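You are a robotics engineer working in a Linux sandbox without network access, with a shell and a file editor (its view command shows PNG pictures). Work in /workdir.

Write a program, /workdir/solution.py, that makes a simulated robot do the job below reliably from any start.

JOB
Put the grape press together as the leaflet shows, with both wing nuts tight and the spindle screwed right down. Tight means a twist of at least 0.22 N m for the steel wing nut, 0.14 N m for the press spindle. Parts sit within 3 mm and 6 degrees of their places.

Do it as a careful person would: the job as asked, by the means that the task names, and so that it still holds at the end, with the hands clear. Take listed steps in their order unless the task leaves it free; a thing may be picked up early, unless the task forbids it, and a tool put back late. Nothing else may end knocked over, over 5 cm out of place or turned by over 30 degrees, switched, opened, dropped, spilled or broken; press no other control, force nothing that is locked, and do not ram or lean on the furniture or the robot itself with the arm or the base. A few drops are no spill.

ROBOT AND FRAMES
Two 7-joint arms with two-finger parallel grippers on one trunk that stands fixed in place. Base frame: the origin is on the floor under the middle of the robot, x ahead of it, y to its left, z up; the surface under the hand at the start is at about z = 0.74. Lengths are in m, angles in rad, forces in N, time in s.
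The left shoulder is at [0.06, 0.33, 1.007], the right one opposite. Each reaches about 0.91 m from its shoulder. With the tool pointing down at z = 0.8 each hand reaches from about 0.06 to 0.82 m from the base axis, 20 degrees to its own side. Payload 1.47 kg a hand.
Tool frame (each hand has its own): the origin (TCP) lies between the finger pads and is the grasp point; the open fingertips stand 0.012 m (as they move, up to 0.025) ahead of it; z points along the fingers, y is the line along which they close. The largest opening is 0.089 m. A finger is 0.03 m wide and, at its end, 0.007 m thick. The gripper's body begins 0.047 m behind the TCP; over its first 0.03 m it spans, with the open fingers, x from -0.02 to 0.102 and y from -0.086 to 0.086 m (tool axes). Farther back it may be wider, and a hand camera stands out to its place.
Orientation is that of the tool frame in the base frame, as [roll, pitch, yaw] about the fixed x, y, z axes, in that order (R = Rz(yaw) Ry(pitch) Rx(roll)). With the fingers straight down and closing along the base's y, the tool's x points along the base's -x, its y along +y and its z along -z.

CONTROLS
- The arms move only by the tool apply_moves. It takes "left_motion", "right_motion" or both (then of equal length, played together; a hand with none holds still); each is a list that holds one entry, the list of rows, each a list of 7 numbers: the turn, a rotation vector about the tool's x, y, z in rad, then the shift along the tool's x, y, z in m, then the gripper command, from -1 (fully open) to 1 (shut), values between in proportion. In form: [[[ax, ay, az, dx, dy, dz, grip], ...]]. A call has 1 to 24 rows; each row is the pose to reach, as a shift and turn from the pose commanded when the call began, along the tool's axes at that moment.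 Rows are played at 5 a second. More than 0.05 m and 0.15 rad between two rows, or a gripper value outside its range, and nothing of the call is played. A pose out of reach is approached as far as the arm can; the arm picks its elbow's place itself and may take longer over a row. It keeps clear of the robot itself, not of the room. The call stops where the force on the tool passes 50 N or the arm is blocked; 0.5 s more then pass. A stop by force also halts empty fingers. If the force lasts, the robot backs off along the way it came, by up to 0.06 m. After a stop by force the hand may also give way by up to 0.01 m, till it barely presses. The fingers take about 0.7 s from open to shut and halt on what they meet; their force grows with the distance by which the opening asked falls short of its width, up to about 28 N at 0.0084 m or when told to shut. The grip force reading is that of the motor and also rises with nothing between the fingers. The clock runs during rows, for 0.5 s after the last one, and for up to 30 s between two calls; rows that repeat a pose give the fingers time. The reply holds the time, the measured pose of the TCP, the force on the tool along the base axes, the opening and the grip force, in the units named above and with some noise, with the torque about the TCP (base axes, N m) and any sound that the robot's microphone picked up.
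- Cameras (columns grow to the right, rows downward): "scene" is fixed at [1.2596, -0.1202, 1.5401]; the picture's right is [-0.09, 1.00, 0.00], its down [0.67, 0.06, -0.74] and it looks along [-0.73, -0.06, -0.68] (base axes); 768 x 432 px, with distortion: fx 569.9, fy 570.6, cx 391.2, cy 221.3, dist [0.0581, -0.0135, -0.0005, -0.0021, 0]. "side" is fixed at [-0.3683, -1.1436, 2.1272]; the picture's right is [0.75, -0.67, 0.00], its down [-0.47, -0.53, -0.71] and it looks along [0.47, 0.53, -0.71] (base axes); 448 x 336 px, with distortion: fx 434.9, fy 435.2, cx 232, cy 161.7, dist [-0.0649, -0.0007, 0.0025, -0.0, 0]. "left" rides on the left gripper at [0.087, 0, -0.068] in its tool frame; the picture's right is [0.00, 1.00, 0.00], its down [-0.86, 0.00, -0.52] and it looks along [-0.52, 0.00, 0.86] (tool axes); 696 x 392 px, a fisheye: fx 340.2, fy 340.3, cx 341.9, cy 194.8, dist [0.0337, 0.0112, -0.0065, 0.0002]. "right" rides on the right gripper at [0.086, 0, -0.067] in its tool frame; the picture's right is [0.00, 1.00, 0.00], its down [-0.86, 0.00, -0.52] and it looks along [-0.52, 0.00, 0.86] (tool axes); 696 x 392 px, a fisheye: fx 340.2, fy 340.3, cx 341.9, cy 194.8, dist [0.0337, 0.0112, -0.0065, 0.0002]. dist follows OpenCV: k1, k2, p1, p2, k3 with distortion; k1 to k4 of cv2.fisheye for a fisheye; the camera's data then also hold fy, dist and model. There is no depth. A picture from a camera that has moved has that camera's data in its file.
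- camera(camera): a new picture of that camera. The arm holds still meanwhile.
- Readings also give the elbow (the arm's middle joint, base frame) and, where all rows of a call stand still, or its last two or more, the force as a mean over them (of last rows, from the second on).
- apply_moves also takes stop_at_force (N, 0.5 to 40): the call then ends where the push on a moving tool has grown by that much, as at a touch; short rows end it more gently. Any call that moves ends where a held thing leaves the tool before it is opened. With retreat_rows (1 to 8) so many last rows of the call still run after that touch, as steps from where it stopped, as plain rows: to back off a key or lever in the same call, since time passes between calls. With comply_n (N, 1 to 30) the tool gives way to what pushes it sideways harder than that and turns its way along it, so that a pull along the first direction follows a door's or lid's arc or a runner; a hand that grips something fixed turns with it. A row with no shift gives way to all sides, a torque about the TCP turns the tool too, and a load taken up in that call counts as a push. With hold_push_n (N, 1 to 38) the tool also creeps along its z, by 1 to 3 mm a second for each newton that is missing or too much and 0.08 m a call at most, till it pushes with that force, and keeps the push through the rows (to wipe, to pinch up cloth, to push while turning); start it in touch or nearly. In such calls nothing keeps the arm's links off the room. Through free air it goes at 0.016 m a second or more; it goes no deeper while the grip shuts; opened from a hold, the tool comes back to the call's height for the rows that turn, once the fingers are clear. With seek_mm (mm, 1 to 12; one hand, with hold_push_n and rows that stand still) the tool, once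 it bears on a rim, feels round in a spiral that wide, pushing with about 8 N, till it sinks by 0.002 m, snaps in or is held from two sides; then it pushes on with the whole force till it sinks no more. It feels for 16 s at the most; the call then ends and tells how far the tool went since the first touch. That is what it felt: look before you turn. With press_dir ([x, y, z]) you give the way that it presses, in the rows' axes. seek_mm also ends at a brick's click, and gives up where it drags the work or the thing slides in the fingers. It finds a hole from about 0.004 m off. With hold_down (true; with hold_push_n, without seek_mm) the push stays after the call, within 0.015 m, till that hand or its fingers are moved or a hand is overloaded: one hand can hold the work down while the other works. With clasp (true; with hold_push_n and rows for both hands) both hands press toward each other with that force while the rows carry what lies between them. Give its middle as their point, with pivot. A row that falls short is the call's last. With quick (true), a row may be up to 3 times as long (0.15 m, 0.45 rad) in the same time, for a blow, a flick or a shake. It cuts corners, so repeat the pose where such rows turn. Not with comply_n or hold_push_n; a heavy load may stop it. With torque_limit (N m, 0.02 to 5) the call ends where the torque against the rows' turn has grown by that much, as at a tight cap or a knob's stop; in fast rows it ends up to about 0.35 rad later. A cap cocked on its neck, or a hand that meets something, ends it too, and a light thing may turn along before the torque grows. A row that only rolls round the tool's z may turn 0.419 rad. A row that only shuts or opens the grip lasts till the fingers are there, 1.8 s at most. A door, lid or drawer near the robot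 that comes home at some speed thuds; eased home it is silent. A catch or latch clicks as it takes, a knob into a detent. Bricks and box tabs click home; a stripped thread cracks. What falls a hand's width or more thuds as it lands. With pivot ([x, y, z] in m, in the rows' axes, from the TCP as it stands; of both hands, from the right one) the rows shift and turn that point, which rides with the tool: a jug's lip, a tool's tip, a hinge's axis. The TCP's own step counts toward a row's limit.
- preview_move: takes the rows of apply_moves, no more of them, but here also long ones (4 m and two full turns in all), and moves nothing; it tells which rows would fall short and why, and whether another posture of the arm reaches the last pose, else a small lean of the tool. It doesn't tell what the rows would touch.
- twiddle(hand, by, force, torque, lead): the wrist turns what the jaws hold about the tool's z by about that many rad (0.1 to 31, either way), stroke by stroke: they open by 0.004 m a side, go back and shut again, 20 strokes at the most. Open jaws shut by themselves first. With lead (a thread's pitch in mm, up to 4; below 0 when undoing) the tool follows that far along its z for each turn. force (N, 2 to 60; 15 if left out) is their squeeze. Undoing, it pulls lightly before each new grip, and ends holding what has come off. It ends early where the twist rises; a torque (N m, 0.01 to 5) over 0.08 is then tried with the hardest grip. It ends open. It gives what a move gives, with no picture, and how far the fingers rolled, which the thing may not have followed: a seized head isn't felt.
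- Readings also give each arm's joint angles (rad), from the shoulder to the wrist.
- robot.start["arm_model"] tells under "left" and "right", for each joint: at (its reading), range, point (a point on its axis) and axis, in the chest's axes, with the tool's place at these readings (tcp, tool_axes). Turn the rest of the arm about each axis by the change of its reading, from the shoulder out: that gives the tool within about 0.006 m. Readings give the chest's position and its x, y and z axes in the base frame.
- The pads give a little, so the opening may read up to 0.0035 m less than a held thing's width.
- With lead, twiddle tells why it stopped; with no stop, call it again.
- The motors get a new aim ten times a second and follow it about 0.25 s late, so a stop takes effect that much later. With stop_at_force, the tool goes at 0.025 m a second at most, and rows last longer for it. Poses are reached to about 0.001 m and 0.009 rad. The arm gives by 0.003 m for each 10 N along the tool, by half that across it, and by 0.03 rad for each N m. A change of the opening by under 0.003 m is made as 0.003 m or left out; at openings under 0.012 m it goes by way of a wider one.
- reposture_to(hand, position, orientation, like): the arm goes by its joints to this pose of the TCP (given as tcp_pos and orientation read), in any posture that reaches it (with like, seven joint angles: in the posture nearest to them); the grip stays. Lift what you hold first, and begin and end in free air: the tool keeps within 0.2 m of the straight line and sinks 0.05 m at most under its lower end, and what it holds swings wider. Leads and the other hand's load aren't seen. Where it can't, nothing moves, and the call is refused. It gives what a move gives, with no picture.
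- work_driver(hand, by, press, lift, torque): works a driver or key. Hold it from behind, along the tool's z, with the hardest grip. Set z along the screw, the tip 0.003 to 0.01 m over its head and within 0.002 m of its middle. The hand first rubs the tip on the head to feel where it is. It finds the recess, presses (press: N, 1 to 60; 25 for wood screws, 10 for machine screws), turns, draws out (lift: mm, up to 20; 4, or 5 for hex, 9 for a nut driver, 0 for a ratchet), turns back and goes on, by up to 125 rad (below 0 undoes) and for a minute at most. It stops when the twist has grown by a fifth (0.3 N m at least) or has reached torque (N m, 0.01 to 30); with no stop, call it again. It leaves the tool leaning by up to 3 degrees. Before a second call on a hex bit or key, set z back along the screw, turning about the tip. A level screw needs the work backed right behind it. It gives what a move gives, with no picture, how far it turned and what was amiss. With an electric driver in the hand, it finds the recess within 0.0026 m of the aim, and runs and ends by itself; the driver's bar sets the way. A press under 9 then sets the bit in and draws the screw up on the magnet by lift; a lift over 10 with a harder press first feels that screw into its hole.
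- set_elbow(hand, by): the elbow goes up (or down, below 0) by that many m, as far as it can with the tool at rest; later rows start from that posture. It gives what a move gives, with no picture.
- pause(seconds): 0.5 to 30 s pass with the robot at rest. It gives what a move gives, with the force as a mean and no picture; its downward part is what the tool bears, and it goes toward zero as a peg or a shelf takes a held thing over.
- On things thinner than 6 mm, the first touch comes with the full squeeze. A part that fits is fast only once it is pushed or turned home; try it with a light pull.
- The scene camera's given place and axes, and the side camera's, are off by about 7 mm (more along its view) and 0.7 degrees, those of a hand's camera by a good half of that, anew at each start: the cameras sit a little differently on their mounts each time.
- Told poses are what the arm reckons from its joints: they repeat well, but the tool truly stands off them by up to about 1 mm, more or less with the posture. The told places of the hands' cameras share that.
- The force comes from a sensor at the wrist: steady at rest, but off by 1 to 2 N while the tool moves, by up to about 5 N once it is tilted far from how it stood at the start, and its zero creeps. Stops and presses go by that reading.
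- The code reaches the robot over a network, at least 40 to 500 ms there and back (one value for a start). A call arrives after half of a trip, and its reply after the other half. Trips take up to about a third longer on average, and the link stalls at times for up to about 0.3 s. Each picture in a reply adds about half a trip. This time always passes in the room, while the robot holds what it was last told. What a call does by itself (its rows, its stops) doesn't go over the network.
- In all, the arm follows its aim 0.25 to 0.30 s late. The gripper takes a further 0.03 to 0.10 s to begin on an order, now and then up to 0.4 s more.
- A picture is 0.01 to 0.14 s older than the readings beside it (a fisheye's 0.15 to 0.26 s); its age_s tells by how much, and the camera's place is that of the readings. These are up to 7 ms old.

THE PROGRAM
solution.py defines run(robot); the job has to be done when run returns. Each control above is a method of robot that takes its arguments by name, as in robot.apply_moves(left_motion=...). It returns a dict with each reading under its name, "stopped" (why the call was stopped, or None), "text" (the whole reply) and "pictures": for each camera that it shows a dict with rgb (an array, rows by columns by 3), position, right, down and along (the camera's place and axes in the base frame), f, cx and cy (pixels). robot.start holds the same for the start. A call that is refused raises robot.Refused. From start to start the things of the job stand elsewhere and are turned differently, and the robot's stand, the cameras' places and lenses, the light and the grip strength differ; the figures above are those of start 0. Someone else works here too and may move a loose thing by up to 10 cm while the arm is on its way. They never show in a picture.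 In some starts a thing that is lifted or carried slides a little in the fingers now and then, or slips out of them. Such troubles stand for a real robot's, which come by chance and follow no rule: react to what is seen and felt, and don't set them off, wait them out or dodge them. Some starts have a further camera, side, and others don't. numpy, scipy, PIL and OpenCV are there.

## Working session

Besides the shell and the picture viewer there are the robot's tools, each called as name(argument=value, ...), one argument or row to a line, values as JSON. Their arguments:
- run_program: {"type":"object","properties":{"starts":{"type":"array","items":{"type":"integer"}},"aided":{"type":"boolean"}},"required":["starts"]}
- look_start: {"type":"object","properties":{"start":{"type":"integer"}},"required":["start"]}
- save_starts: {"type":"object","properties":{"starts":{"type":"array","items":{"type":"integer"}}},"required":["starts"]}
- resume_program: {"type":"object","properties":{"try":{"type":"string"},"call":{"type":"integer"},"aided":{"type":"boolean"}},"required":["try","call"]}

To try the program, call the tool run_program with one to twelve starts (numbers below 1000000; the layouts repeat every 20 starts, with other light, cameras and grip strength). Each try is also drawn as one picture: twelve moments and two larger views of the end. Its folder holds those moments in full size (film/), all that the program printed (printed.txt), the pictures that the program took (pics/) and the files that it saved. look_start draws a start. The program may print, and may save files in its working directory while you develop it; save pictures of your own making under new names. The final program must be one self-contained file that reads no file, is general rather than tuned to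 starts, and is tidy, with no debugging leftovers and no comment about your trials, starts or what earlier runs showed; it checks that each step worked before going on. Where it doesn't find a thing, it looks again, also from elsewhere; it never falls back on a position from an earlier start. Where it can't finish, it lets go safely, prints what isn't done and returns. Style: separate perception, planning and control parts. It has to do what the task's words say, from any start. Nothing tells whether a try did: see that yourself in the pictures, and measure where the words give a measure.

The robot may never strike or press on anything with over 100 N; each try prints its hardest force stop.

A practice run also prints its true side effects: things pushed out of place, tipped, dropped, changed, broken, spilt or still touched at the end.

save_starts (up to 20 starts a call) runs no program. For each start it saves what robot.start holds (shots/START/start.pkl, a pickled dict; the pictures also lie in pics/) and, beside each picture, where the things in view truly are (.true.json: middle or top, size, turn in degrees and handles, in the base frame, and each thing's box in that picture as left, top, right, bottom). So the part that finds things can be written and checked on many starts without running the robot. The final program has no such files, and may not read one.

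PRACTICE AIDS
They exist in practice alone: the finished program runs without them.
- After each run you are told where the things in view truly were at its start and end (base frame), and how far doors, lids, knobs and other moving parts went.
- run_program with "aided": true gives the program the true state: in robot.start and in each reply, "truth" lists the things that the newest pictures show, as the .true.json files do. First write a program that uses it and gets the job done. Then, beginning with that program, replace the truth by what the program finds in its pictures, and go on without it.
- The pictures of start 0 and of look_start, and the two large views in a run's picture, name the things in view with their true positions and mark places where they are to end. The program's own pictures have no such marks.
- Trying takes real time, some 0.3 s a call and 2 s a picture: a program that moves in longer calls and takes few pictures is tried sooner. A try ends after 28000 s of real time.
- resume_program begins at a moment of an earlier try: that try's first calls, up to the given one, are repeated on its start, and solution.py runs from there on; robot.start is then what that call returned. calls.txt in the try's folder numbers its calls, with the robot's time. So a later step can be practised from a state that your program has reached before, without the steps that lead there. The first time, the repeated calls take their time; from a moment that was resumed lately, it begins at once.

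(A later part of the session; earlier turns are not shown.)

```bash
cd /workdir; cat src/p3c_scene.py src/p3d_finder.py
```

```text
# ======================================================================================================================
# Perception: what is where
# ======================================================================================================================

class Thing:
    """A thing of some kind, and its pose. A fitted one is in the press."""

    def __init__(self, kind, frame):
        self.kind, self.frame = kind, frame
        self.fitted, self.seen_close = False, False

    @property
    def middle(self):
        return carry(self.frame, self.kind.middle)


class Scene:
    """The things on the table, as far as they are known."""

    def __init__(self, things=()):
        self.things = list(things)
        self.ground = np.zeros((0, 2), np.float32)

    def without(self, *things):
        return Scene(thing for thing in self.things if thing not in things)

    def of(self, kind):
        return [thing for thing in self.things if thing.kind is kind]

    def loose(self, kind):
        return [thing for thing in self.of(kind) if not thing.fitted]

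    @property
    def base(self):
        return self.of(BASE)[0]

    def riders(self, carrier):
        """What goes along when a thing is moved: the base's fitted parts, or the staves in a rack's slots."""
        if carrier.kind is RACK:
            slots = np.array([carry(carrier.frame @ slot, STAVE.middle) for slot in SLOTS])
            return [stave for stave in self.loose(STAVE) if np.linalg.norm(slots - stave.middle, axis=1).min() < 0.008]
        return [thing for thing in self.things if thing.fitted and carrier.kind is BASE]

    def move(self, carrier, frame):
        for rider in self.riders(carrier):
            rider.frame = frame @ inverse(carrier.frame) @ rider.frame
        carrier.frame = frame

    def note_ground(self):
        """The table reaches at least as far as the things that stand on it."""
        points = np.concatenate([carry(thing.frame, thing.kind.skin[::20]) for thing in self.things])
        self.ground = cv2.convexHull(points[points[:, 2] < TABLE + 0.02, :2].astype(np.float32))

    def on_ground(self, point, margin):
        return cv2.pointPolygonTest(self.ground, (float(point[0]), float(point[1])), True) > margin

    def overlap(self, kind, frame, without=None):
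        """How deep a thing in this pose would stand in the table or a known thing, and what share of it would be in such things."""
        points, middle = carry(frame, few(kind.skin, 300)), carry(frame, kind.middle)
        depths, deepest = np.full(len(points), -1.0), -lowest_point(kind, frame)
        for thing in self.things:
            if thing is not without and np.linalg.norm(thing.middle - middle) < thing.kind.radius + kind.radius:
                own, other = carry(inverse(thing.frame), points), carry(inverse(frame) @ thing.frame, few(thing.kind.skin, 300))
                depths = np.max([depths] + [-solid.distance(own) for solid in thing.kind.solids], 0)
                deepest = max(deepest, *(-solid.distance(other).min() for solid in kind.solids))
        return max(deepest, depths.max()), np.mean(depths > 0.001)

    def clashes(self, kind, frame, without=None):
        depth, share = self.overlap(kind, frame, without)
        return depth > 0.0055 or share > 0.2

    def bears(self, kind, frame):
        """Whether there is something right under a thing in this pose."""
        (depth, share), (lower_depth, lower_share) = (self.overlap(kind, shift(z=-drop) @ frame) for drop in (0, 0.006))
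        return lower_depth > max(depth, 0) + 0.001 or lower_share > share + 0.02

    def screens(self, hidden, eyes):
        """The solids of the other things that may hide a thing from one of the eyes."""
        solids = []
        for thing in self.things:
            for eye in eyes if thing is not hidden else ():
                sight = hidden.middle - eye
                share = np.clip((thing.middle - eye) @ sight / (sight @ sight), 0, 1)
                if np.linalg.norm(thing.middle - eye - share * sight) < thing.kind.radius + hidden.kind.radius:
                    solids += placed(thing.kind.solids, thing.frame)
                    break
        return solids

    def refine(self, things, views, doubt, reaches=(4, 3, 2, 1.5, 1), mounts=()):
        """For each thing: its pose as the views show it, and the share of its outline that they bear out.

        doubt tells how far it may be off, along and about level and upright axes.
        """
        levels = [pose(thing.middle) for thing in things]
        bodies = [Body(placed(thing.kind.solids, inverse(level) @ thing.frame), level, doubt, screens=self.screens(thing, [view.eye for view in views]))
                  for thing, level in zip(things, levels)]
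        fit(list(itertools.product(bodies, views)), reaches, mounts)
        return [(body.frame @ inverse(level) @ thing.frame, body.support) for thing, level, body in zip(things, levels, bodies)]


RESTING = (0.005, 0.005, 0, 0, 0, 0.1)          # how a pose may be off: shifts and turns about level and upright axes
TUMBLED = (0.005, 0.005, 0.005, 0.15, 0.15, 0.15)
SURE, LIKELY, FAINT = 0.5, 0.34, 0.25           # ratings of a pose
LOW = 0.03                                      # a thing that leans on another mostly reaches down this far
WORKPLACE = np.array([(0.24, -0.74), (0.9, 0.6)])


def ranked(rated):
    return sorted(rated, key=lambda entry: -entry[0])


def best(rated):
    """The first in rank of some (rating, pose)."""
    return max(rated, key=lambda entry: entry[0], default=(0.0, np.eye(4)))


def likeliest(kind, at_rest, tumbled):
    """The best of some rated poses. A tumbled one that is hardly apart from one at rest speaks for that one."""
    def settled(frame):
        return next((rest for _, rest in at_rest if kind.distance(frame, rest) < 0.008 and kind.shiny), frame)

    return best(at_rest + [(rating, settled(frame)) for rating, frame in tumbled])


def around(point, reach):
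    return point[:2] + np.array([[-reach], [reach]])


def level_grid(area, step, height):
    """Points that part an area, given by two corners, into squares no wider than step; and half a square's width."""
    counts = np.ceil((area[1] - area[0]) / step - 1e-6).astype(int)
    widths = (area[1] - area[0]) / counts
    return np.array([(*(area[0] + widths * (np.array(index) + 0.5)), height) for index in np.ndindex(*counts)]), widths.max() / 2


class Finder:
    """Searches some views for things that are not yet in the scene."""

    def __init__(self, scene, views):
        self.scene = scene
        self.clues = [Clues(view, scene.things) for view in views]

    def enter(self, things):
        self.scene.things += things
        for entry in self.clues:
            entry.explain(things)

    def propose(self, kind, area, cell, rotations, count, rises=(0.0, 0.0)):
        """The likeliest poses in an area, at different places, neither inside known things nor up in the air."""
        found, kept = [], []
        centres, half = level_grid(area, 42 * cell, TABLE)
        for centre in centres:
            clues = best_clues(self.clues, level_grid(around(centre, half), half / 2, TABLE + 0.02 + np.mean(rises))[0], 6)
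            found += match(kind, clues, centre, half, cell, rotations, rises) if clues else []
        for _, frame in ranked(found)[:300]:
            if len(kept) < count and all(np.abs(carry(frame, kind.bounds) - carry(other, kind.bounds)).max() > 5 * cell for other in kept):
                kept += [frame] if self.scene.overlap(kind, frame)[0] > -2 * cell and not self.scene.clashes(kind, frame) else []
        return kept

    def rate(self, kind, frame):
        """How well the views bear a pose out: about 0.5 or more for a true one that they show."""
        rates = np.array([entry.rate(kind, frame) for entry in best_clues(self.clues, carry(frame, kind.core), 6)] + [(0, 0, 0)])
        if not rates[:, 0].any():
            return 0.0
        edges, hue = np.average(rates[:, 1:], 0, rates[:, 0])
        return float(edges * min(1.0, 0.4 + hue))

    def settle(self, kind, frame, clues, doubt):
        frame = self.scene.refine([Thing(kind, frame)], [entry.view for entry in clues], doubt, (4, 3, 2, 1.5))[0][0]
        return 0.0 if self.scene.clashes(kind, frame) else self.rate(kind, frame), frame

    def polish(self, kind, frame, cell, doubt):
        """The best pose close to a rough one, and its rating."""
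        clues, middle = best_clues(self.clues, carry(frame, kind.core), 6), carry(frame, kind.middle)
        if not clues:
            return 0.0, frame
        if kind.symmetry > 4 and abs(frame[2, 2]) > 0.99:
            doubt = (*doubt[:5], 0)
        step, rise = min(cell / kind.radius, 0.15), middle[2] - carry(resting(kind, frame[:3, :3]), kind.middle)[2]
        turns = itertools.product(*[(-step, 0, step) if spread else (0,) for spread in doubt[3:]])
        rises = np.maximum((rise - 2 * cell, rise + 2 * cell), 0) if doubt[2] else (rise, rise)
        frame = best(match(kind, clues, middle, 4 * cell, cell / 2, [turned(np.array(by)) @ frame[:3, :3] for by in turns], rises))[1]
        return self.settle(kind, frame, clues, doubt)

    def at_rest(self, kind, area, count=4, rotations=None):
        """Rated poses on the table, the best first."""
        cell = min(0.0025 + 0.02 * kind.radius, 0.006)
        frames = self.propose(kind, area, cell, rotations or kind.resting_turns(min(1.6 * cell / kind.radius, 0.3)), count)
        return ranked(self.polish(kind, frame, cell, RESTING) for frame in frames)

    def tumbled(self, kind, area, count, rises=(0.0, LOW)):
        """Rated poses of any sort, between two heights over the table, the best first."""
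        cell = 0.003 + 0.03 * kind.radius
        frames = self.propose(kind, area, cell, kind.all_turns(2.5 * cell), count, rises)
        return ranked(self.polish(kind, frame, cell, TUMBLED) for frame in frames)

    def on_axis(self, kind, frame, low, high, any_turn):
        """The rated pose of an upright thing that stands between low and high over frame, perhaps turned about its axis."""
        clues, height = best_clues(self.clues, carry(frame, kind.core), 6), frame[2, 3] - TABLE
        if not clues:
            return 0.0, frame
        rotations = kind.resting_turns(0.08, [UPRIGHT]) if any_turn else [turned(Z * yaw_of(frame))]
        frame = best(match(kind, clues, frame[:3, 3], 0, 0.0012, rotations, (height + low, height + high)))[1]
        return self.settle(kind, frame, clues, (0.0005, 0.0005, 0.002, 0.005, 0.005, 0.05))

    def anywhere(self, kind, area, enough=SURE):
        """The best rated pose in an area: at rest on the table, or else leaning on something close to such a pose."""
        rated = self.at_rest(kind, area)
        doubtful = rated[:2] if kind.grips and (kind.shiny or best(rated)[0] < enough) else []
        return likeliest(kind, rated, [entry for _, frame in doubtful
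                                       for entry in self.tumbled(kind, around(carry(frame, kind.middle), 0.035), 3)])


# ======================================================================================================================
# Perception: the whole table, the cameras' mounts, and things that have moved
# ======================================================================================================================

INVENTORY = (FULL_RACK, FULL_RACK, HOOP, PLATE, YOKE, STAND, LEAFLET, COLLAR, COLLAR, SPINDLE, NUT, NUT)


def align_mounts(clues, frame):
    """Sets the mounts so that all views agree on the base. Gives its pose."""
    marks, seen = few(BASE.skin, 12), []
    for entry in clues:
        points = carry(frame, BASE.core)
        if entry.sees(points, entry.view.project(points)).mean() > 0.7:
            turns = [turned(Z * yaw) @ frame[:3, :3] for yaw in (-0.04, 0, 0.04)]
            own = best(match(BASE, [entry], carry(frame, BASE.middle), 0.02, 0.002, turns, (-0.016, 0.016)))[1]
            seen.append((entry.view, entry.view.project(carry(own, marks))))
    mounts = list(dict.fromkeys(view.mount for view, _ in seen))

    def adopt(values):
        for mount, error in zip(mounts, values[3:].reshape(-1, 6)):
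            mount.error = error * mount.doubt
        return shift(*values[:2] / 100) @ frame @ turn(Z, values[2] / 10)

    def misses(values):
        points = carry(adopt(values), marks)
        return np.concatenate([(view.project(points) - pixels).ravel() / 3 for view, pixels in seen] + [values[3:]])

    return adopt(least_squares(misses, np.zeros(3 + 6 * len(mounts)), loss="soft_l1").x) if seen else frame


def calibrate(scene, views):
    """Fits the mounts and the large parts to the views, all at once."""
    things = [thing for thing in scene.things if thing.kind in (BASE, HOOP, PLATE, YOKE)]
    mounts = list(dict.fromkeys(view.mount for view in views))
    for thing, (frame, _) in zip(things, scene.refine(things, views, RESTING, (4, 3, 2, 1.5, 1, 1), mounts)):
        thing.frame = frame


def calibrate_each(scene, views):
    """Fits each mount anew to its own views alone, so that neither arm's errors bend the other's."""
    for mount in dict.fromkeys(view.mount for view in views):
        own = [view for view in views if view.mount is mount]
        scene.base.frame = align_mounts([Clues(view) for view in own], scene.base.frame)
        calibrate(scene, own)


def find_base(scene, views):
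    """Finds the base in views whose mounts are not yet known, and the mounts by it. Tells whether it did."""
    finder = Finder(scene, views)
    for frame in finder.propose(BASE, WORKPLACE, 0.006, BASE.resting_turns(0.08), 3):
        frame = align_mounts(finder.clues, frame)
        spout = level_grid(around(-0.108 * X, 0.008), 0.004, 0.03)[0]
        frame = max((frame, frame @ turn(Z, math.pi)),
                    key=lambda side: sum(entry.sample(carry(side, spout), 1)[:, BINS + RED].mean() for entry in finder.clues))
        trial = Scene([Thing(BASE, frame)])
        calibrate(trial, views)
        if finder.rate(BASE, trial.base.frame) > LIKELY:
            scene.things += trial.things
            return True
    return False


def take_stock(scene, views, kinds):
    """Adds things of these kinds to the scene. Gives the kinds that the views do not show."""
    finder, missing = Finder(scene, views), []
    for kind in kinds:
        if kind is LEAFLET:
            behind = scene.base.frame[:2, 3] + np.array([(0.2, -0.3), (0.45, 0.3)])
            rating, frame = best(finder.at_rest(kind, behind, 6, [turned(Z * yaw) for yaw in np.arange(-0.7, 0.7, 0.035)]))
        else:
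            rating, frame = finder.anywhere(kind, WORKPLACE, LIKELY)
        note("  stock", kind.name, "%.2f" % rating, frame[:3, 3], "%.2f" % yaw_of(frame), frame[2, :3])
        if rating < (0.6 if kind is LEAFLET else 1) * LIKELY:
            missing.append(kind)
        elif kind is FULL_RACK:
            finder.enter([Thing(RACK, frame)] + [Thing(STAVE, frame @ slot) for slot in SLOTS])
        else:
            finder.enter([Thing(kind, frame)])
    scene.note_ground()
    return missing


def follow_carriers(scene, views, point, carriers):
    """Finds those of the carriers that are near a point anew, each as one piece with what it carries."""
    for carrier in carriers:
        if np.linalg.norm((carrier.middle - point)[:2]) < carrier.kind.radius + 0.02:
            parts = [carrier, *scene.riders(carrier)]
            whole = Kind("whole", [solid for part in parts for solid in placed(part.kind.solids, inverse(carrier.frame) @ part.frame)],
                         carrier.kind.hue)
            finder = Finder(scene.without(*parts), views)
            rating, frame = finder.polish(whole, carrier.frame, 0.003, RESTING)
            if rating < LIKELY:
                turns = [turned(Z * yaw) @ carrier.frame[:3, :3] for yaw in np.arange(-0.8, 0.81, 0.05)]
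                rating, frame = best([(rating, frame)] + finder.at_rest(whole, around(carrier.middle, 0.11), 3, turns))
            note("  carrier", carrier.kind.name, "%.2f" % rating, 1000 * (frame - carrier.frame)[:3, 3])
            if rating > FAINT:
                scene.move(carrier, frame)


def find_closely(scene, view, thing):
    """The rated pose of a thing that should be about where it was.

    A stave in a rack is placed by the whole rack. A shiny thing misleads a single view, so its pose is only rated.
    """
    in_rack = any(thing in scene.riders(rack) for rack in scene.of(RACK))
    follow_carriers(scene, [view], thing.middle, scene.of(RACK) if in_rack else [])
    finder, pivot = Finder(scene.without(thing), [view]), pose(thing.middle)
    if in_rack or thing.kind.shiny:
        return finder.rate(thing.kind, thing.frame), thing.frame
    yaws = (0, -0.35, 0.35) if thing.kind.symmetry < 4 and thing.kind.girth < 0.03 else (0,)
    return best(finder.polish(thing.kind, pivot @ turn(Z, yaw) @ inverse(pivot) @ thing.frame, 0.002, RESTING) for yaw in yaws)


def find_near(scene, views, thing):
    """The best rated pose of a thing that was last at its pose in the scene, and may have been moved or dropped."""
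    kind, finder = thing.kind, Finder(scene.without(thing), views)
    slots = [rack.frame @ slot for rack in scene.of(RACK) for slot in SLOTS if kind is STAVE]
    slots = [slot for slot in slots if apart(slot, thing.frame) < 0.125 and not finder.scene.clashes(kind, slot)]
    rated = finder.at_rest(kind, around(thing.middle, 0.125)) + [(finder.rate(kind, slot), slot) for slot in slots]
    if best(rated)[0] >= SURE and not kind.shiny:
        return best(rated)
    area, height = around(thing.middle, 0.09), min(lowest_point(kind, thing.frame), 0.17)
    starts = [thing.frame, *slots] + [frame for _, frame in ranked(rated)[:2]]
    tumbled = finder.tumbled(kind, area, 8) + [finder.polish(kind, frame, 0.004, TUMBLED) for frame in starts]
    if height > LOW and best(tumbled)[0] < SURE:
        tumbled += finder.tumbled(kind, area, 6, (LOW, height))
    return likeliest(kind, rated, [(rating * (1 if finder.scene.bears(kind, frame) else 0.75), frame) for rating, frame in tumbled])


def find_in_hand(view, kind, held):
    """A held thing's pose in the tool's frame. It may have slid or swung between the pads since it was at held."""
    down, pads = unit(-view.tool[2, :3] * (1, 0, 1)), shift(z=0.018)
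    slides = [down * slide + held[:3, 2] * (1, 0, 1) * along
              for along in ((0, -0.003, 0.003) if kind.shiny else (0,)) for slide in (0, 0.003, 0.006)]
    rated = []
    for slide, swing in itertools.product(slides, (0, -0.05, 0.05, -0.12, 0.12, -0.2, 0.2)):
        start = pose(slide) @ pads @ turn(Y, swing)
        body = Body(placed(kind.solids, inverse(pads) @ held), start, (0.0003, 0.00002, 0.0005, 0.001, 0.008, 0.01), in_hand=True, step=0.001)
        fit([(body, view)], (5, 3, 2, 1.5))
        rated.append((body.support - 0.03 * bool(slide.any() or swing) - 0.2 * abs(swing), body.frame @ inverse(pads) @ held))
        if rated[0][0] > 0.9:
            break
    return best(rated)
```

```bash
cd /workdir; cat src/p4b_planner.py
```

```text
# ======================================================================================================================
# Planning: grips, places to put things down, and ways that keep clear
# ======================================================================================================================

HOVER = 0.05                # how far the hand stands over a grip before it goes down
REGRIP_COST = 4.0


def lowest(frame, boxes):
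    """The height over the table of the lowest corner of boxes that are given in a frame."""
    return float(carry(frame, boxes[:, CORNERS, np.arange(3)])[..., 2].min()) - TABLE


def arched(heights):
    """The lowest profile over the heights that has no dip."""
    heights = np.array(heights)
    for start, end in itertools.combinations(range(len(heights)), 2):
        heights[start:end] = np.maximum(heights[start:end], heights[start] + (heights[end] - heights[start]) * np.arange(end - start) / (end - start))
    return heights


class Obstacles:
    """The surfaces of things, as points."""

    def __init__(self, things):
        points = np.concatenate([carry(thing.frame, thing.kind.skin) for thing in things] + [np.zeros((1, 3))])
        self.points = points[np.argsort(points[:, 2])]

    def above(self, height):
        return self.points[np.searchsorted(self.points[:, 2], height):]

    def room(self, frame, boxes, enough):
        """The least distance, up to enough, from boxes that are given in a frame."""
        points = carry(inverse(frame), self.above(TABLE + lowest(frame, boxes) - enough))
        points = points[np.all((points > boxes[:, 0].min(0) - enough) & (points < boxes[:, 1].max(0) + enough), 1)]
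        for low, high in boxes:
            outside = np.maximum(low - points, points - high)
            outside = outside[outside.max(1) < enough]
            if len(outside):
                enough = min(enough, float(np.min(np.linalg.norm(np.maximum(outside, 0), axis=1) + np.minimum(outside.max(1), 0))))
        return enough

    def lift(self, frame, boxes, margin):
        """How far boxes that are given in a frame have to be raised to pass over everything with a margin."""
        floor = lowest(frame, boxes)
        lift, points = max(margin - floor, 0.0), self.above(TABLE + floor - margin)
        corners = carry(frame, boxes[:, CORNERS, np.arange(3)]).reshape(-1, 3)[:, :2]
        points = points[np.all((points[:, :2] > corners.min(0) - 1.5 * margin) & (points[:, :2] < corners.max(0) + 1.5 * margin), 1)]
        points, up = carry(inverse(frame), points), np.where(np.abs(frame[2, :3]) < 1e-6, 1e-6, frame[2, :3])
        for low, high in boxes if len(points) else ():
            first, second = (points - low + margin) / up, (points - high - margin) / up
            leave = np.maximum(first, second).min(1)
            lift = leave[leave > np.minimum(first, second).max(1)].max(initial=lift)
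        return float(lift)

    def forearm_room(self, joint_points):
        balls = np.linspace(joint_points[5], joint_points[3], 5)
        points = self.above(balls[:, 2].min() - 0.1)
        return float(np.linalg.norm(points[:, None] - balls, axis=2).min(initial=1.0)) - 0.065


class Move:
    """An arm takes a thing by a grip and puts it at goal. turn tells which of the thing's like sides the grip is on."""

    def __init__(self, thing, arm, grip, turn, goal, final, cost):
        self.thing, self.arm, self.grip, self.turn, self.goal, self.final, self.cost = thing, arm, grip, turn, goal, final, cost


class Drag:
    """An arm sets its shut fingers on a thing, with the tool at start, and draws it along by some way."""

    def __init__(self, thing, arm, start, way, cost):
        self.thing, self.arm, self.start, self.way, self.cost = thing, arm, start, way, cost


class Planner:
    """Chooses arms, grips and ways. spent are the tool's poses of failed grips and of detours: they are not repeated for ever."""

    def __init__(self, arms, scene):
        self.arms, self.scene = arms, scene
        self.spent = []

    def slack(self, point):
        """For each arm, how easily it reaches a point from above."""
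        return [arm.kinematics.slack(facing(point, 0)) for arm in self.arms]

    def hardest(self, seats):
        """The seat that is farthest out: it is filled while there is most room around it."""
        return min(seats, key=lambda seat: max(self.slack((self.scene.base.frame @ seat.place)[:3, 3])))

    def tipping(self, tool, pivot):
        """The arm that best reaches a pose, and the least outward tilt about a pivot that it needs for that."""
        arm = self.arms[int(np.argmax(self.slack(tool[:3, 3])))]
        across = np.cross(turned(Z * arm.kinematics.bearing(pivot)) @ X, Z)
        tilts = [pose(pivot, turned(across * angle)) @ pose(-pivot) for angle in np.arange(0, 0.121, 0.01)]
        return arm, next((tilt for tilt in tilts if arm.kinematics.slack(shift(z=0.03) @ tilt @ tool) > 0.008), tilts[-1])

    def goal(self, seat):
        """The pose in which a thing is let go over its seat."""
        frame = self.scene.base.frame @ shift(z=seat.drop) @ seat.place
        return self.tipping(frame @ seat.thread.grip.tool, frame[:3, 3])[1] @ frame if seat.thread else frame

    def winding(self, frame, grip):
        """The arm and the tool's pose for screwing on a thing, with the wrist wound back; None where it is out of reach."""
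        tool = frame @ grip.tool
        arm, tilt = self.tipping(tool, carry(tool, Z * fingertip(grip.width)))
        joints = arm.kinematics.solve(tilt @ tool)
        if joints is None:
            return arm, None
        beyond = arm.kinematics.roll(joints) + 0.65
        return arm, tilt @ tool @ turn(Z, wrap(beyond, math.pi) - beyond)

    def obstacles(self, without=None):
        return Obstacles([thing for thing in self.scene.things if thing is not without])

    @staticmethod
    def posture_cost(kinematics, tool, obstacles):
        """How awkward the pose is for the arm: infinite where it is out of reach."""
        joints = kinematics.solve(tool)
        if joints is None or abs(joints[6]) > 2.55 or abs(joints[4]) > 2.0 or joints[5] < 0.2 or joints[3] > 2.85:
            return math.inf
        if obstacles.forearm_room(kinematics.forward(joints)[1]) < 0.01:
            return math.inf
        return 0.08 * joints[6] ** 2 + 2 * max(abs(joints[6]) - 2.0, 0) + 0.3 * joints[4] ** 2 + 2 * max(0.5 - joints[5], 0)

    def cost(self, arm, tool, grip, obstacles):
        """What it costs to have the hand at a grip: infinite where it cannot come down there."""
        boxes = grip.boxes
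        if tool[2, 2] > -0.5 or lowest(tool, boxes) < 0.0005 or lowest(tool, boxes[8:]) < 0.008:
            return math.inf
        slack = min(arm.kinematics.slack(shift(z=rise) @ tool) for rise in (0, 0.03))
        if slack < 0.004:
            return math.inf
        fingers = obstacles.room(tool, boxes[[0, 1, 4, 5]], 0.008)
        if fingers < 0.0005:
            return math.inf
        hand = obstacles.room(tool, boxes[[2, 3, 6, 7, *range(8, len(boxes))]], 0.02)
        if hand < 0.002 or obstacles.lift(tool, boxes, 0.0002) > 0.001:
            return math.inf
        repeats = sum(np.abs(tool - other)[:3, 3].max() < 0.008 and np.abs(tool - other).max() < 0.2 for other in self.spent)
        if repeats > 1:
            return math.inf
        return (self.posture_cost(arm.kinematics, tool, obstacles) + 2 * max(1 - slack / 0.03, 0) ** 2 + 2 * repeats
                + 2 * (1 - fingers / 0.008) ** 2 + 2 * (1 - hand / 0.02) ** 2)

    def options(self, kind, frame, obstacles, holds, setting_down=False):
        """For each (arm, grip) that can be at a thing in this pose: the least cost, and the thing's turn for it."""
        found, sides = {}, kind.sides(frame)
        for arm, grip in holds:
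            cant = grip.cant if setting_down and frame[2, 2] > 0.9 else np.eye(4)
            cost, index = min((self.cost(arm, frame @ like @ cant @ grip.tool, grip, obstacles), index) for index, like in enumerate(sides))
            if cost < math.inf:
                found[arm, grip] = cost, sides[index]
        return found

    def uncovered(self, things):
        """Those of the things that can be lifted straight up."""
        return [thing for thing in things
                if not any(self.scene.clashes(thing.kind, shift(z=rise) @ thing.frame, thing) for rise in (0.012, 0.024, 0.036))]

    def takes(self, thing):
        """The options for taking up a thing, without those at which the hand would land on the thing itself."""
        options = self.options(thing.kind, thing.frame, self.obstacles(thing), itertools.product(self.arms, thing.kind.grips))
        itself = Obstacles([thing])
        return {(arm, grip): (cost, like) for (arm, grip), (cost, like) in options.items()
                if itself.room(thing.frame @ like @ grip.tool, grip.boxes, 0.002) > -0.002}

    def free_spots(self, kind, obstacles, count=8):
        """Places on the table with room around them, apart from one another."""
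        grid = np.array([point[:2] for point in level_grid(WORKPLACE, 0.02, TABLE)[0] if self.scene.on_ground(point, 0.015)])
        room = cKDTree(obstacles.points[:, :2]).query(grid)[0] - kind.radius
        far = np.min([np.linalg.norm(grid - arm.kinematics.shoulder[:2], axis=1) for arm in self.arms], 0)
        merit = np.where(room > 0.015, np.minimum(room, 0.07) - 0.15 * np.abs(far - 0.5), -np.inf)
        spots = []
        while len(spots) < count and merit.max() > -np.inf:
            spots.append(grid[merit.argmax()])
            merit[np.linalg.norm(grid - spots[-1], axis=1) < 0.09] = -np.inf
        return spots

    def rests(self, kind, obstacles):
        """Poses in which a thing may be put down between two grips."""
        frames = []
        for (x, y), rest in itertools.product(self.free_spots(kind, obstacles), kind.rests):
            span = 2 * math.pi / (len(kind.turns) if rest[2, 2] > 0.9 else 1)
            middle = carry(rest, kind.middle)
            frames += [shift(x, y, TABLE) @ turn(Z, yaw) @ shift(-middle[0], -middle[1]) @ rest
                       for yaw in np.arange(0, span - 1e-6, math.pi / 4)]
        return frames

    def arrivals(self, things, seat):
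        """The options for bringing one of the things into the seat."""
        obstacles = self.obstacles(things[0] if len(things) == 1 else None)
        return self.options(seat.kind, self.goal(seat), obstacles, itertools.product(self.arms, seat.grips))

    def next_move(self, things, seat):
        """The first move on the best way for one of the things to the seat, by way of the table where it has to be; or None."""
        kind, goal = seat.kind, self.goal(seat)
        holds = list(itertools.product(self.arms, kind.grips))
        obstacles = self.obstacles(things[0] if len(things) == 1 else None)
        onward = {hold: (cost, goal @ like, True) for hold, (cost, like) in self.arrivals(things, seat).items()}
        takes = [(thing, self.takes(thing)) for thing in self.uncovered(things)]

        def best():
            moves = [Move(thing, *hold, like, *onward[hold][1:], cost + hold[1].cost + onward[hold][0])
                     for thing, options in takes for hold, (cost, like) in options.items() if hold in onward]
            return min(moves, key=lambda move: move.cost, default=None)

        if onward and (best() is None or best().cost > 2 * REGRIP_COST):
            stations, newest = self.rests(kind, obstacles), list(onward)
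            for last in (False, True):
                wanted = [hold for hold in holds if not last or any(hold in options for _, options in takes)]
                newest = self.lead_back(kind, stations, obstacles, onward, newest, wanted)
        return best()

    def parking_spot(self, arm, kind, grip):
        """A pose on the table in which an arm can put down what it holds by this grip, or None."""
        obstacles = self.obstacles()
        spots = [(cost, frame @ like) for frame in self.rests(kind, obstacles)
                 for cost, like in self.options(kind, frame, obstacles, [(arm, grip)], True).values()]
        return min(spots, key=lambda spot: spot[0], default=(0, None))[1]

    def lead_back(self, kind, stations, obstacles, onward, holds, wanted):
        """Adds to onward the wanted holds that can put the thing down where one of the given holds can take it up."""
        ways = []
        for frame in stations:
            costs = [cost + hold[1].cost + onward[hold][0] for hold, (cost, _) in self.options(kind, frame, obstacles, holds).items()]
            if costs:
                ways.append((REGRIP_COST + min(costs), frame))
        added = set()
        for rest, frame in sorted(ways, key=lambda way: way[0]):
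            hopeful = [hold for hold in wanted if rest + 0.5 < onward.get(hold, (math.inf,))[0]]
            for hold, (cost, like) in self.options(kind, frame, obstacles, hopeful, True).items():
                if cost + rest < onward.get(hold, (math.inf,))[0]:
                    onward[hold] = cost + rest, frame @ like, False
                    added.add(hold)
        return [hold for hold in wanted if hold in added]

    @staticmethod
    def pinches(thing):
        """Grips on whatever part of a thing is uppermost, however it lies. Their cost is that of their slant and their lever."""
        kind, down = thing.kind, -thing.frame[2, :3]
        points = np.concatenate([solid.skin(0.002 + 0.015 * kind.radius) for solid in kind.solids])
        anchors = few(points[np.argsort(points @ down)[:len(points) // 2]], 40)
        anchors = anchors[np.unique(np.round(anchors / (0.008 + 0.2 * kind.radius)), axis=0, return_index=True)[1]]
        for heading, lean, tilt in itertools.product(np.arange(16) * math.pi / 8, (0, -0.4, 0.4, -0.8, 0.8), (0, -0.3, 0.3, -0.6, 0.6)):
            axes = thing.frame[:3, :3].T @ facing((0, 0, 0), heading, lean)[:3, :3] @ turned(X * tilt)
            everything = points @ axes
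            for anchor in anchors @ axes if abs(lean) + abs(tilt) < 1.2 else ():
                wider = everything[np.all(np.abs(everything - anchor)[:, :2] < (0.018, 0.09), 1)]
                near = wider[np.abs(wider[:, 0] - anchor[0]) < 0.015]
                for tip in near[:, 2].min() + np.array([0.004, 0.007, 0.012]):
                    held, deeper = near[near[:, 2] < tip], wider[wider[:, 2] < tip + 0.003]
                    low, high = held[:, 1].min(), held[:, 1].max()
                    faces = held[held[:, 1] < low + 0.001][:, ::2], held[held[:, 1] > high - 0.001][:, ::2]
                    skew = cKDTree(faces[0]).query(faces[1])[0].min()
                    if 0.003 < high - low < 0.075 and skew < 0.3 * (high - low) + 0.001 and np.ptp(deeper[:, 1]) < high - low + 0.002:
                        point = np.array([anchor[0], (low + high) / 2, tip])
                        lever = np.abs(kind.middle @ axes - point)[0] + np.abs(faces[0][:, 0].mean() - point[0])
                        grip = Grip(axes @ point, axes[:, 1], axes[:, 2], high - low, 0.0,
                                    cost=abs(lean) + 2 * abs(tilt) + 40 * lever + 100 * skew + 0.006 / (tip - near[:, 2].min()))
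                        grip.least = 0.5 * grip.width
                        yield grip

    def pluck(self, things):
        """The best move that picks one of the things up as it lies, and puts it down in the open as nearly at rest as can be; or None."""
        moves = []
        for thing in self.uncovered(things):
            kind, others, itself = thing.kind, self.obstacles(thing), Obstacles([thing])
            spots, ups, hopeful = self.free_spots(kind, others, 3), kind.ups(), []
            for grip in self.pinches(thing):
                up = ups[np.argmin(ups @ grip.tool[:3, 2])]
                slant = math.acos(np.clip(-up @ grip.tool[:3, 2], -1, 1))
                hopeful.append((grip.cost + 8 * max(slant - 0.8, 0), grip, up, slant))
            for hope, grip, up, slant in sorted(hopeful, key=lambda entry: entry[0]):
                if any(move.cost < hope + 1.5 for move in moves) or len(moves) > 12:
                    break
                cost, arm = min(((self.cost(arm, thing.frame @ grip.tool, grip, others), arm) for arm in self.arms), key=lambda entry: entry[0])
                if cost == math.inf or itself.room(thing.frame @ grip.tool, grip.boxes, 0.002) < 0:
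                    continue
                for lack in np.arange(0, slant + 0.15, 0.15):
                    level = Rotation.align_vectors([Z], [turned(unit(np.cross(grip.tool[:3, 2], up)) * lack) @ up])[0].as_matrix()
                    goals = [shift(*spot) @ resting(kind, turned(Z * yaw) @ level) for spot in spots for yaw in np.arange(6) * math.pi / 3]
                    onward, goal = min(((self.cost(arm, goal @ grip.tool, grip, others), goal) for goal in goals),
                                       key=lambda entry: entry[0], default=(math.inf, None))
                    if onward < math.inf:
                        moves.append(Move(thing, arm, grip, np.eye(4), goal, False, grip.cost + cost + 8 * lack))
                        break
        return min(moves, key=lambda move: move.cost, default=None)

    def ways_out(self, thing, others):
        """The level ways along which a thing can slide, each with the room that it has at the end; the roomiest first."""
        kind, ways = thing.kind, []
        touching = max(self.scene.overlap(kind, thing.frame, thing)[0], 0) + 0.001
        for heading, length in itertools.product(np.arange(16) * math.pi / 8, (0.025, 0.05)):
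            way = turned(Z * heading) @ X * length
            frames = between(thing.frame, pose(way) @ thing.frame, 0.007)
            if (self.scene.on_ground(thing.middle + way, 0)
                    and all(self.scene.overlap(kind, frame, thing)[0] < touching for frame in frames)):
                ways.append((others.room(frames[-1], kind.bounds[None], 0.05) + 0.1 * length, way))
        return ranked(ways)

    def drag(self, things):
        """The best way to draw one of the things away from its neighbours, or None."""
        drags = []
        for thing in things:
            others, itself = self.obstacles(thing), Obstacles([thing])
            ways, tops = self.ways_out(thing, others)[:6], itself.above(itself.points[-1, 2] - 0.0015)
            spots = few(tops[np.argsort(np.linalg.norm(tops - thing.middle, axis=1))], 8) if ways else ()
            for arm, spot, heading, lean in itertools.product(self.arms, spots, np.arange(12) * math.pi / 6, (0, -0.4, 0.4, -0.8, 0.8)):
                start = facing(spot, heading, lean) @ shift(-0.012 * np.sign(lean), 0, -fingertip(0))
                start = shift(z=itself.lift(start, FINGERTIPS.boxes, 0.0002)) @ start
                cost = self.cost(arm, start, FINGERTIPS, others) + 2 * abs(lean) + 30 * apart(pose(spot), pose(thing.middle))
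                for room, way in ways if cost < math.inf else ():
                    if all(self.cost(arm, pose(way * share) @ start, FINGERTIPS, others) < math.inf for share in (0.5, 1)):
                        drags.append(Drag(thing, arm, start, way, cost - 100 * room))
                        break
        return min(drags, key=lambda drag: drag.cost, default=None)

    @staticmethod
    def hand_parts(arm, load):
        """The boxes of the hand, as it is and as it will be, and of its load; each set with its frame in the tool's."""
        parts = [(np.eye(4), hand_boxes(opening, fingertip(min(opening, 0.03)))) for opening in {arm.opening, max(arm.opening, arm.asked_opening)}]
        return parts + ([(load.frame, load.kind.bounds[None])] if load else [])

    def viewpoint(self, arm, target, distance, heading, floor, load=None):
        """A pose from which the camera has the target just clear of the fingers, with the hand floor over the table at least."""
        kinematics, obstacles, ahead = arm.kinematics, self.obstacles(), turned(Z * heading) @ X
        upright = facing(ahead * (0.087 - 0.34 * distance) + Z * (0.94 * distance - 0.068), heading)
        across = np.cross(turned(Z * kinematics.bearing(target)) @ X, Z)
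        for tilt in np.arange(0, 0.61, 0.05):
            tool = pose(target, turned(across * tilt)) @ upright
            if kinematics.slack(tool) > 0.012:
                break
        for _ in range(4):
            tool = kinematics.drawn_in(tool)
            tool = shift(z=max(max(floor - lowest(tool @ offset, boxes), obstacles.lift(tool @ offset, boxes, 0.03))
                               for offset, boxes in self.hand_parts(arm, load))) @ tool
        return kinematics.drawn_in(tool)

    def way(self, arm, goal, load=None):
        """Poses that take the hand and its load over whatever stands between it and goal."""
        obstacles, kinematics, parts = self.obstacles(), arm.kinematics, self.hand_parts(arm, load)

        def room(tool):
            return min(obstacles.room(tool @ offset, boxes, 0.012) for offset, boxes in parts)

        track, best = kinematics.swing(arm.aim, goal), None
        wanted = min(room(arm.aim), room(goal)) - 0.002
        for margin, bend in itertools.product((0.022, 0.012, 0.006), (0, 0.7, -0.7)):
            poses = [kinematics.drawn_in(tool, bend) for tool in track]
            for _ in range(5):
                lifts = [max(obstacles.lift(tool @ offset, boxes, margin) for offset, boxes in parts) for tool in poses]
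                if max(lifts) < 0.002:
                    break
                heights = arched([tool[2, 3] + lift for tool, lift in zip(poses, lifts)])
                poses = [kinematics.drawn_in(shift(z=height - tool[2, 3]) @ tool, bend) for tool, height in zip(track, heights)]
            ends = between(arm.aim, poses[0], 0.01) + between(poses[-1], goal, 0.01)
            merit = min(min(map(room, ends)) - wanted, 0.004 - max(lifts), min(map(kinematics.slack, poses)))
            if best is None or merit > best[0]:
                best = merit, [arm.aim, poses[0], *poses[::2], poses[-1], goal]
            if merit >= 0:
                break
        return [tool for start, end in zip(best[1], best[1][1:]) for tool in between(start, end, 0.047, 0.145)]
```

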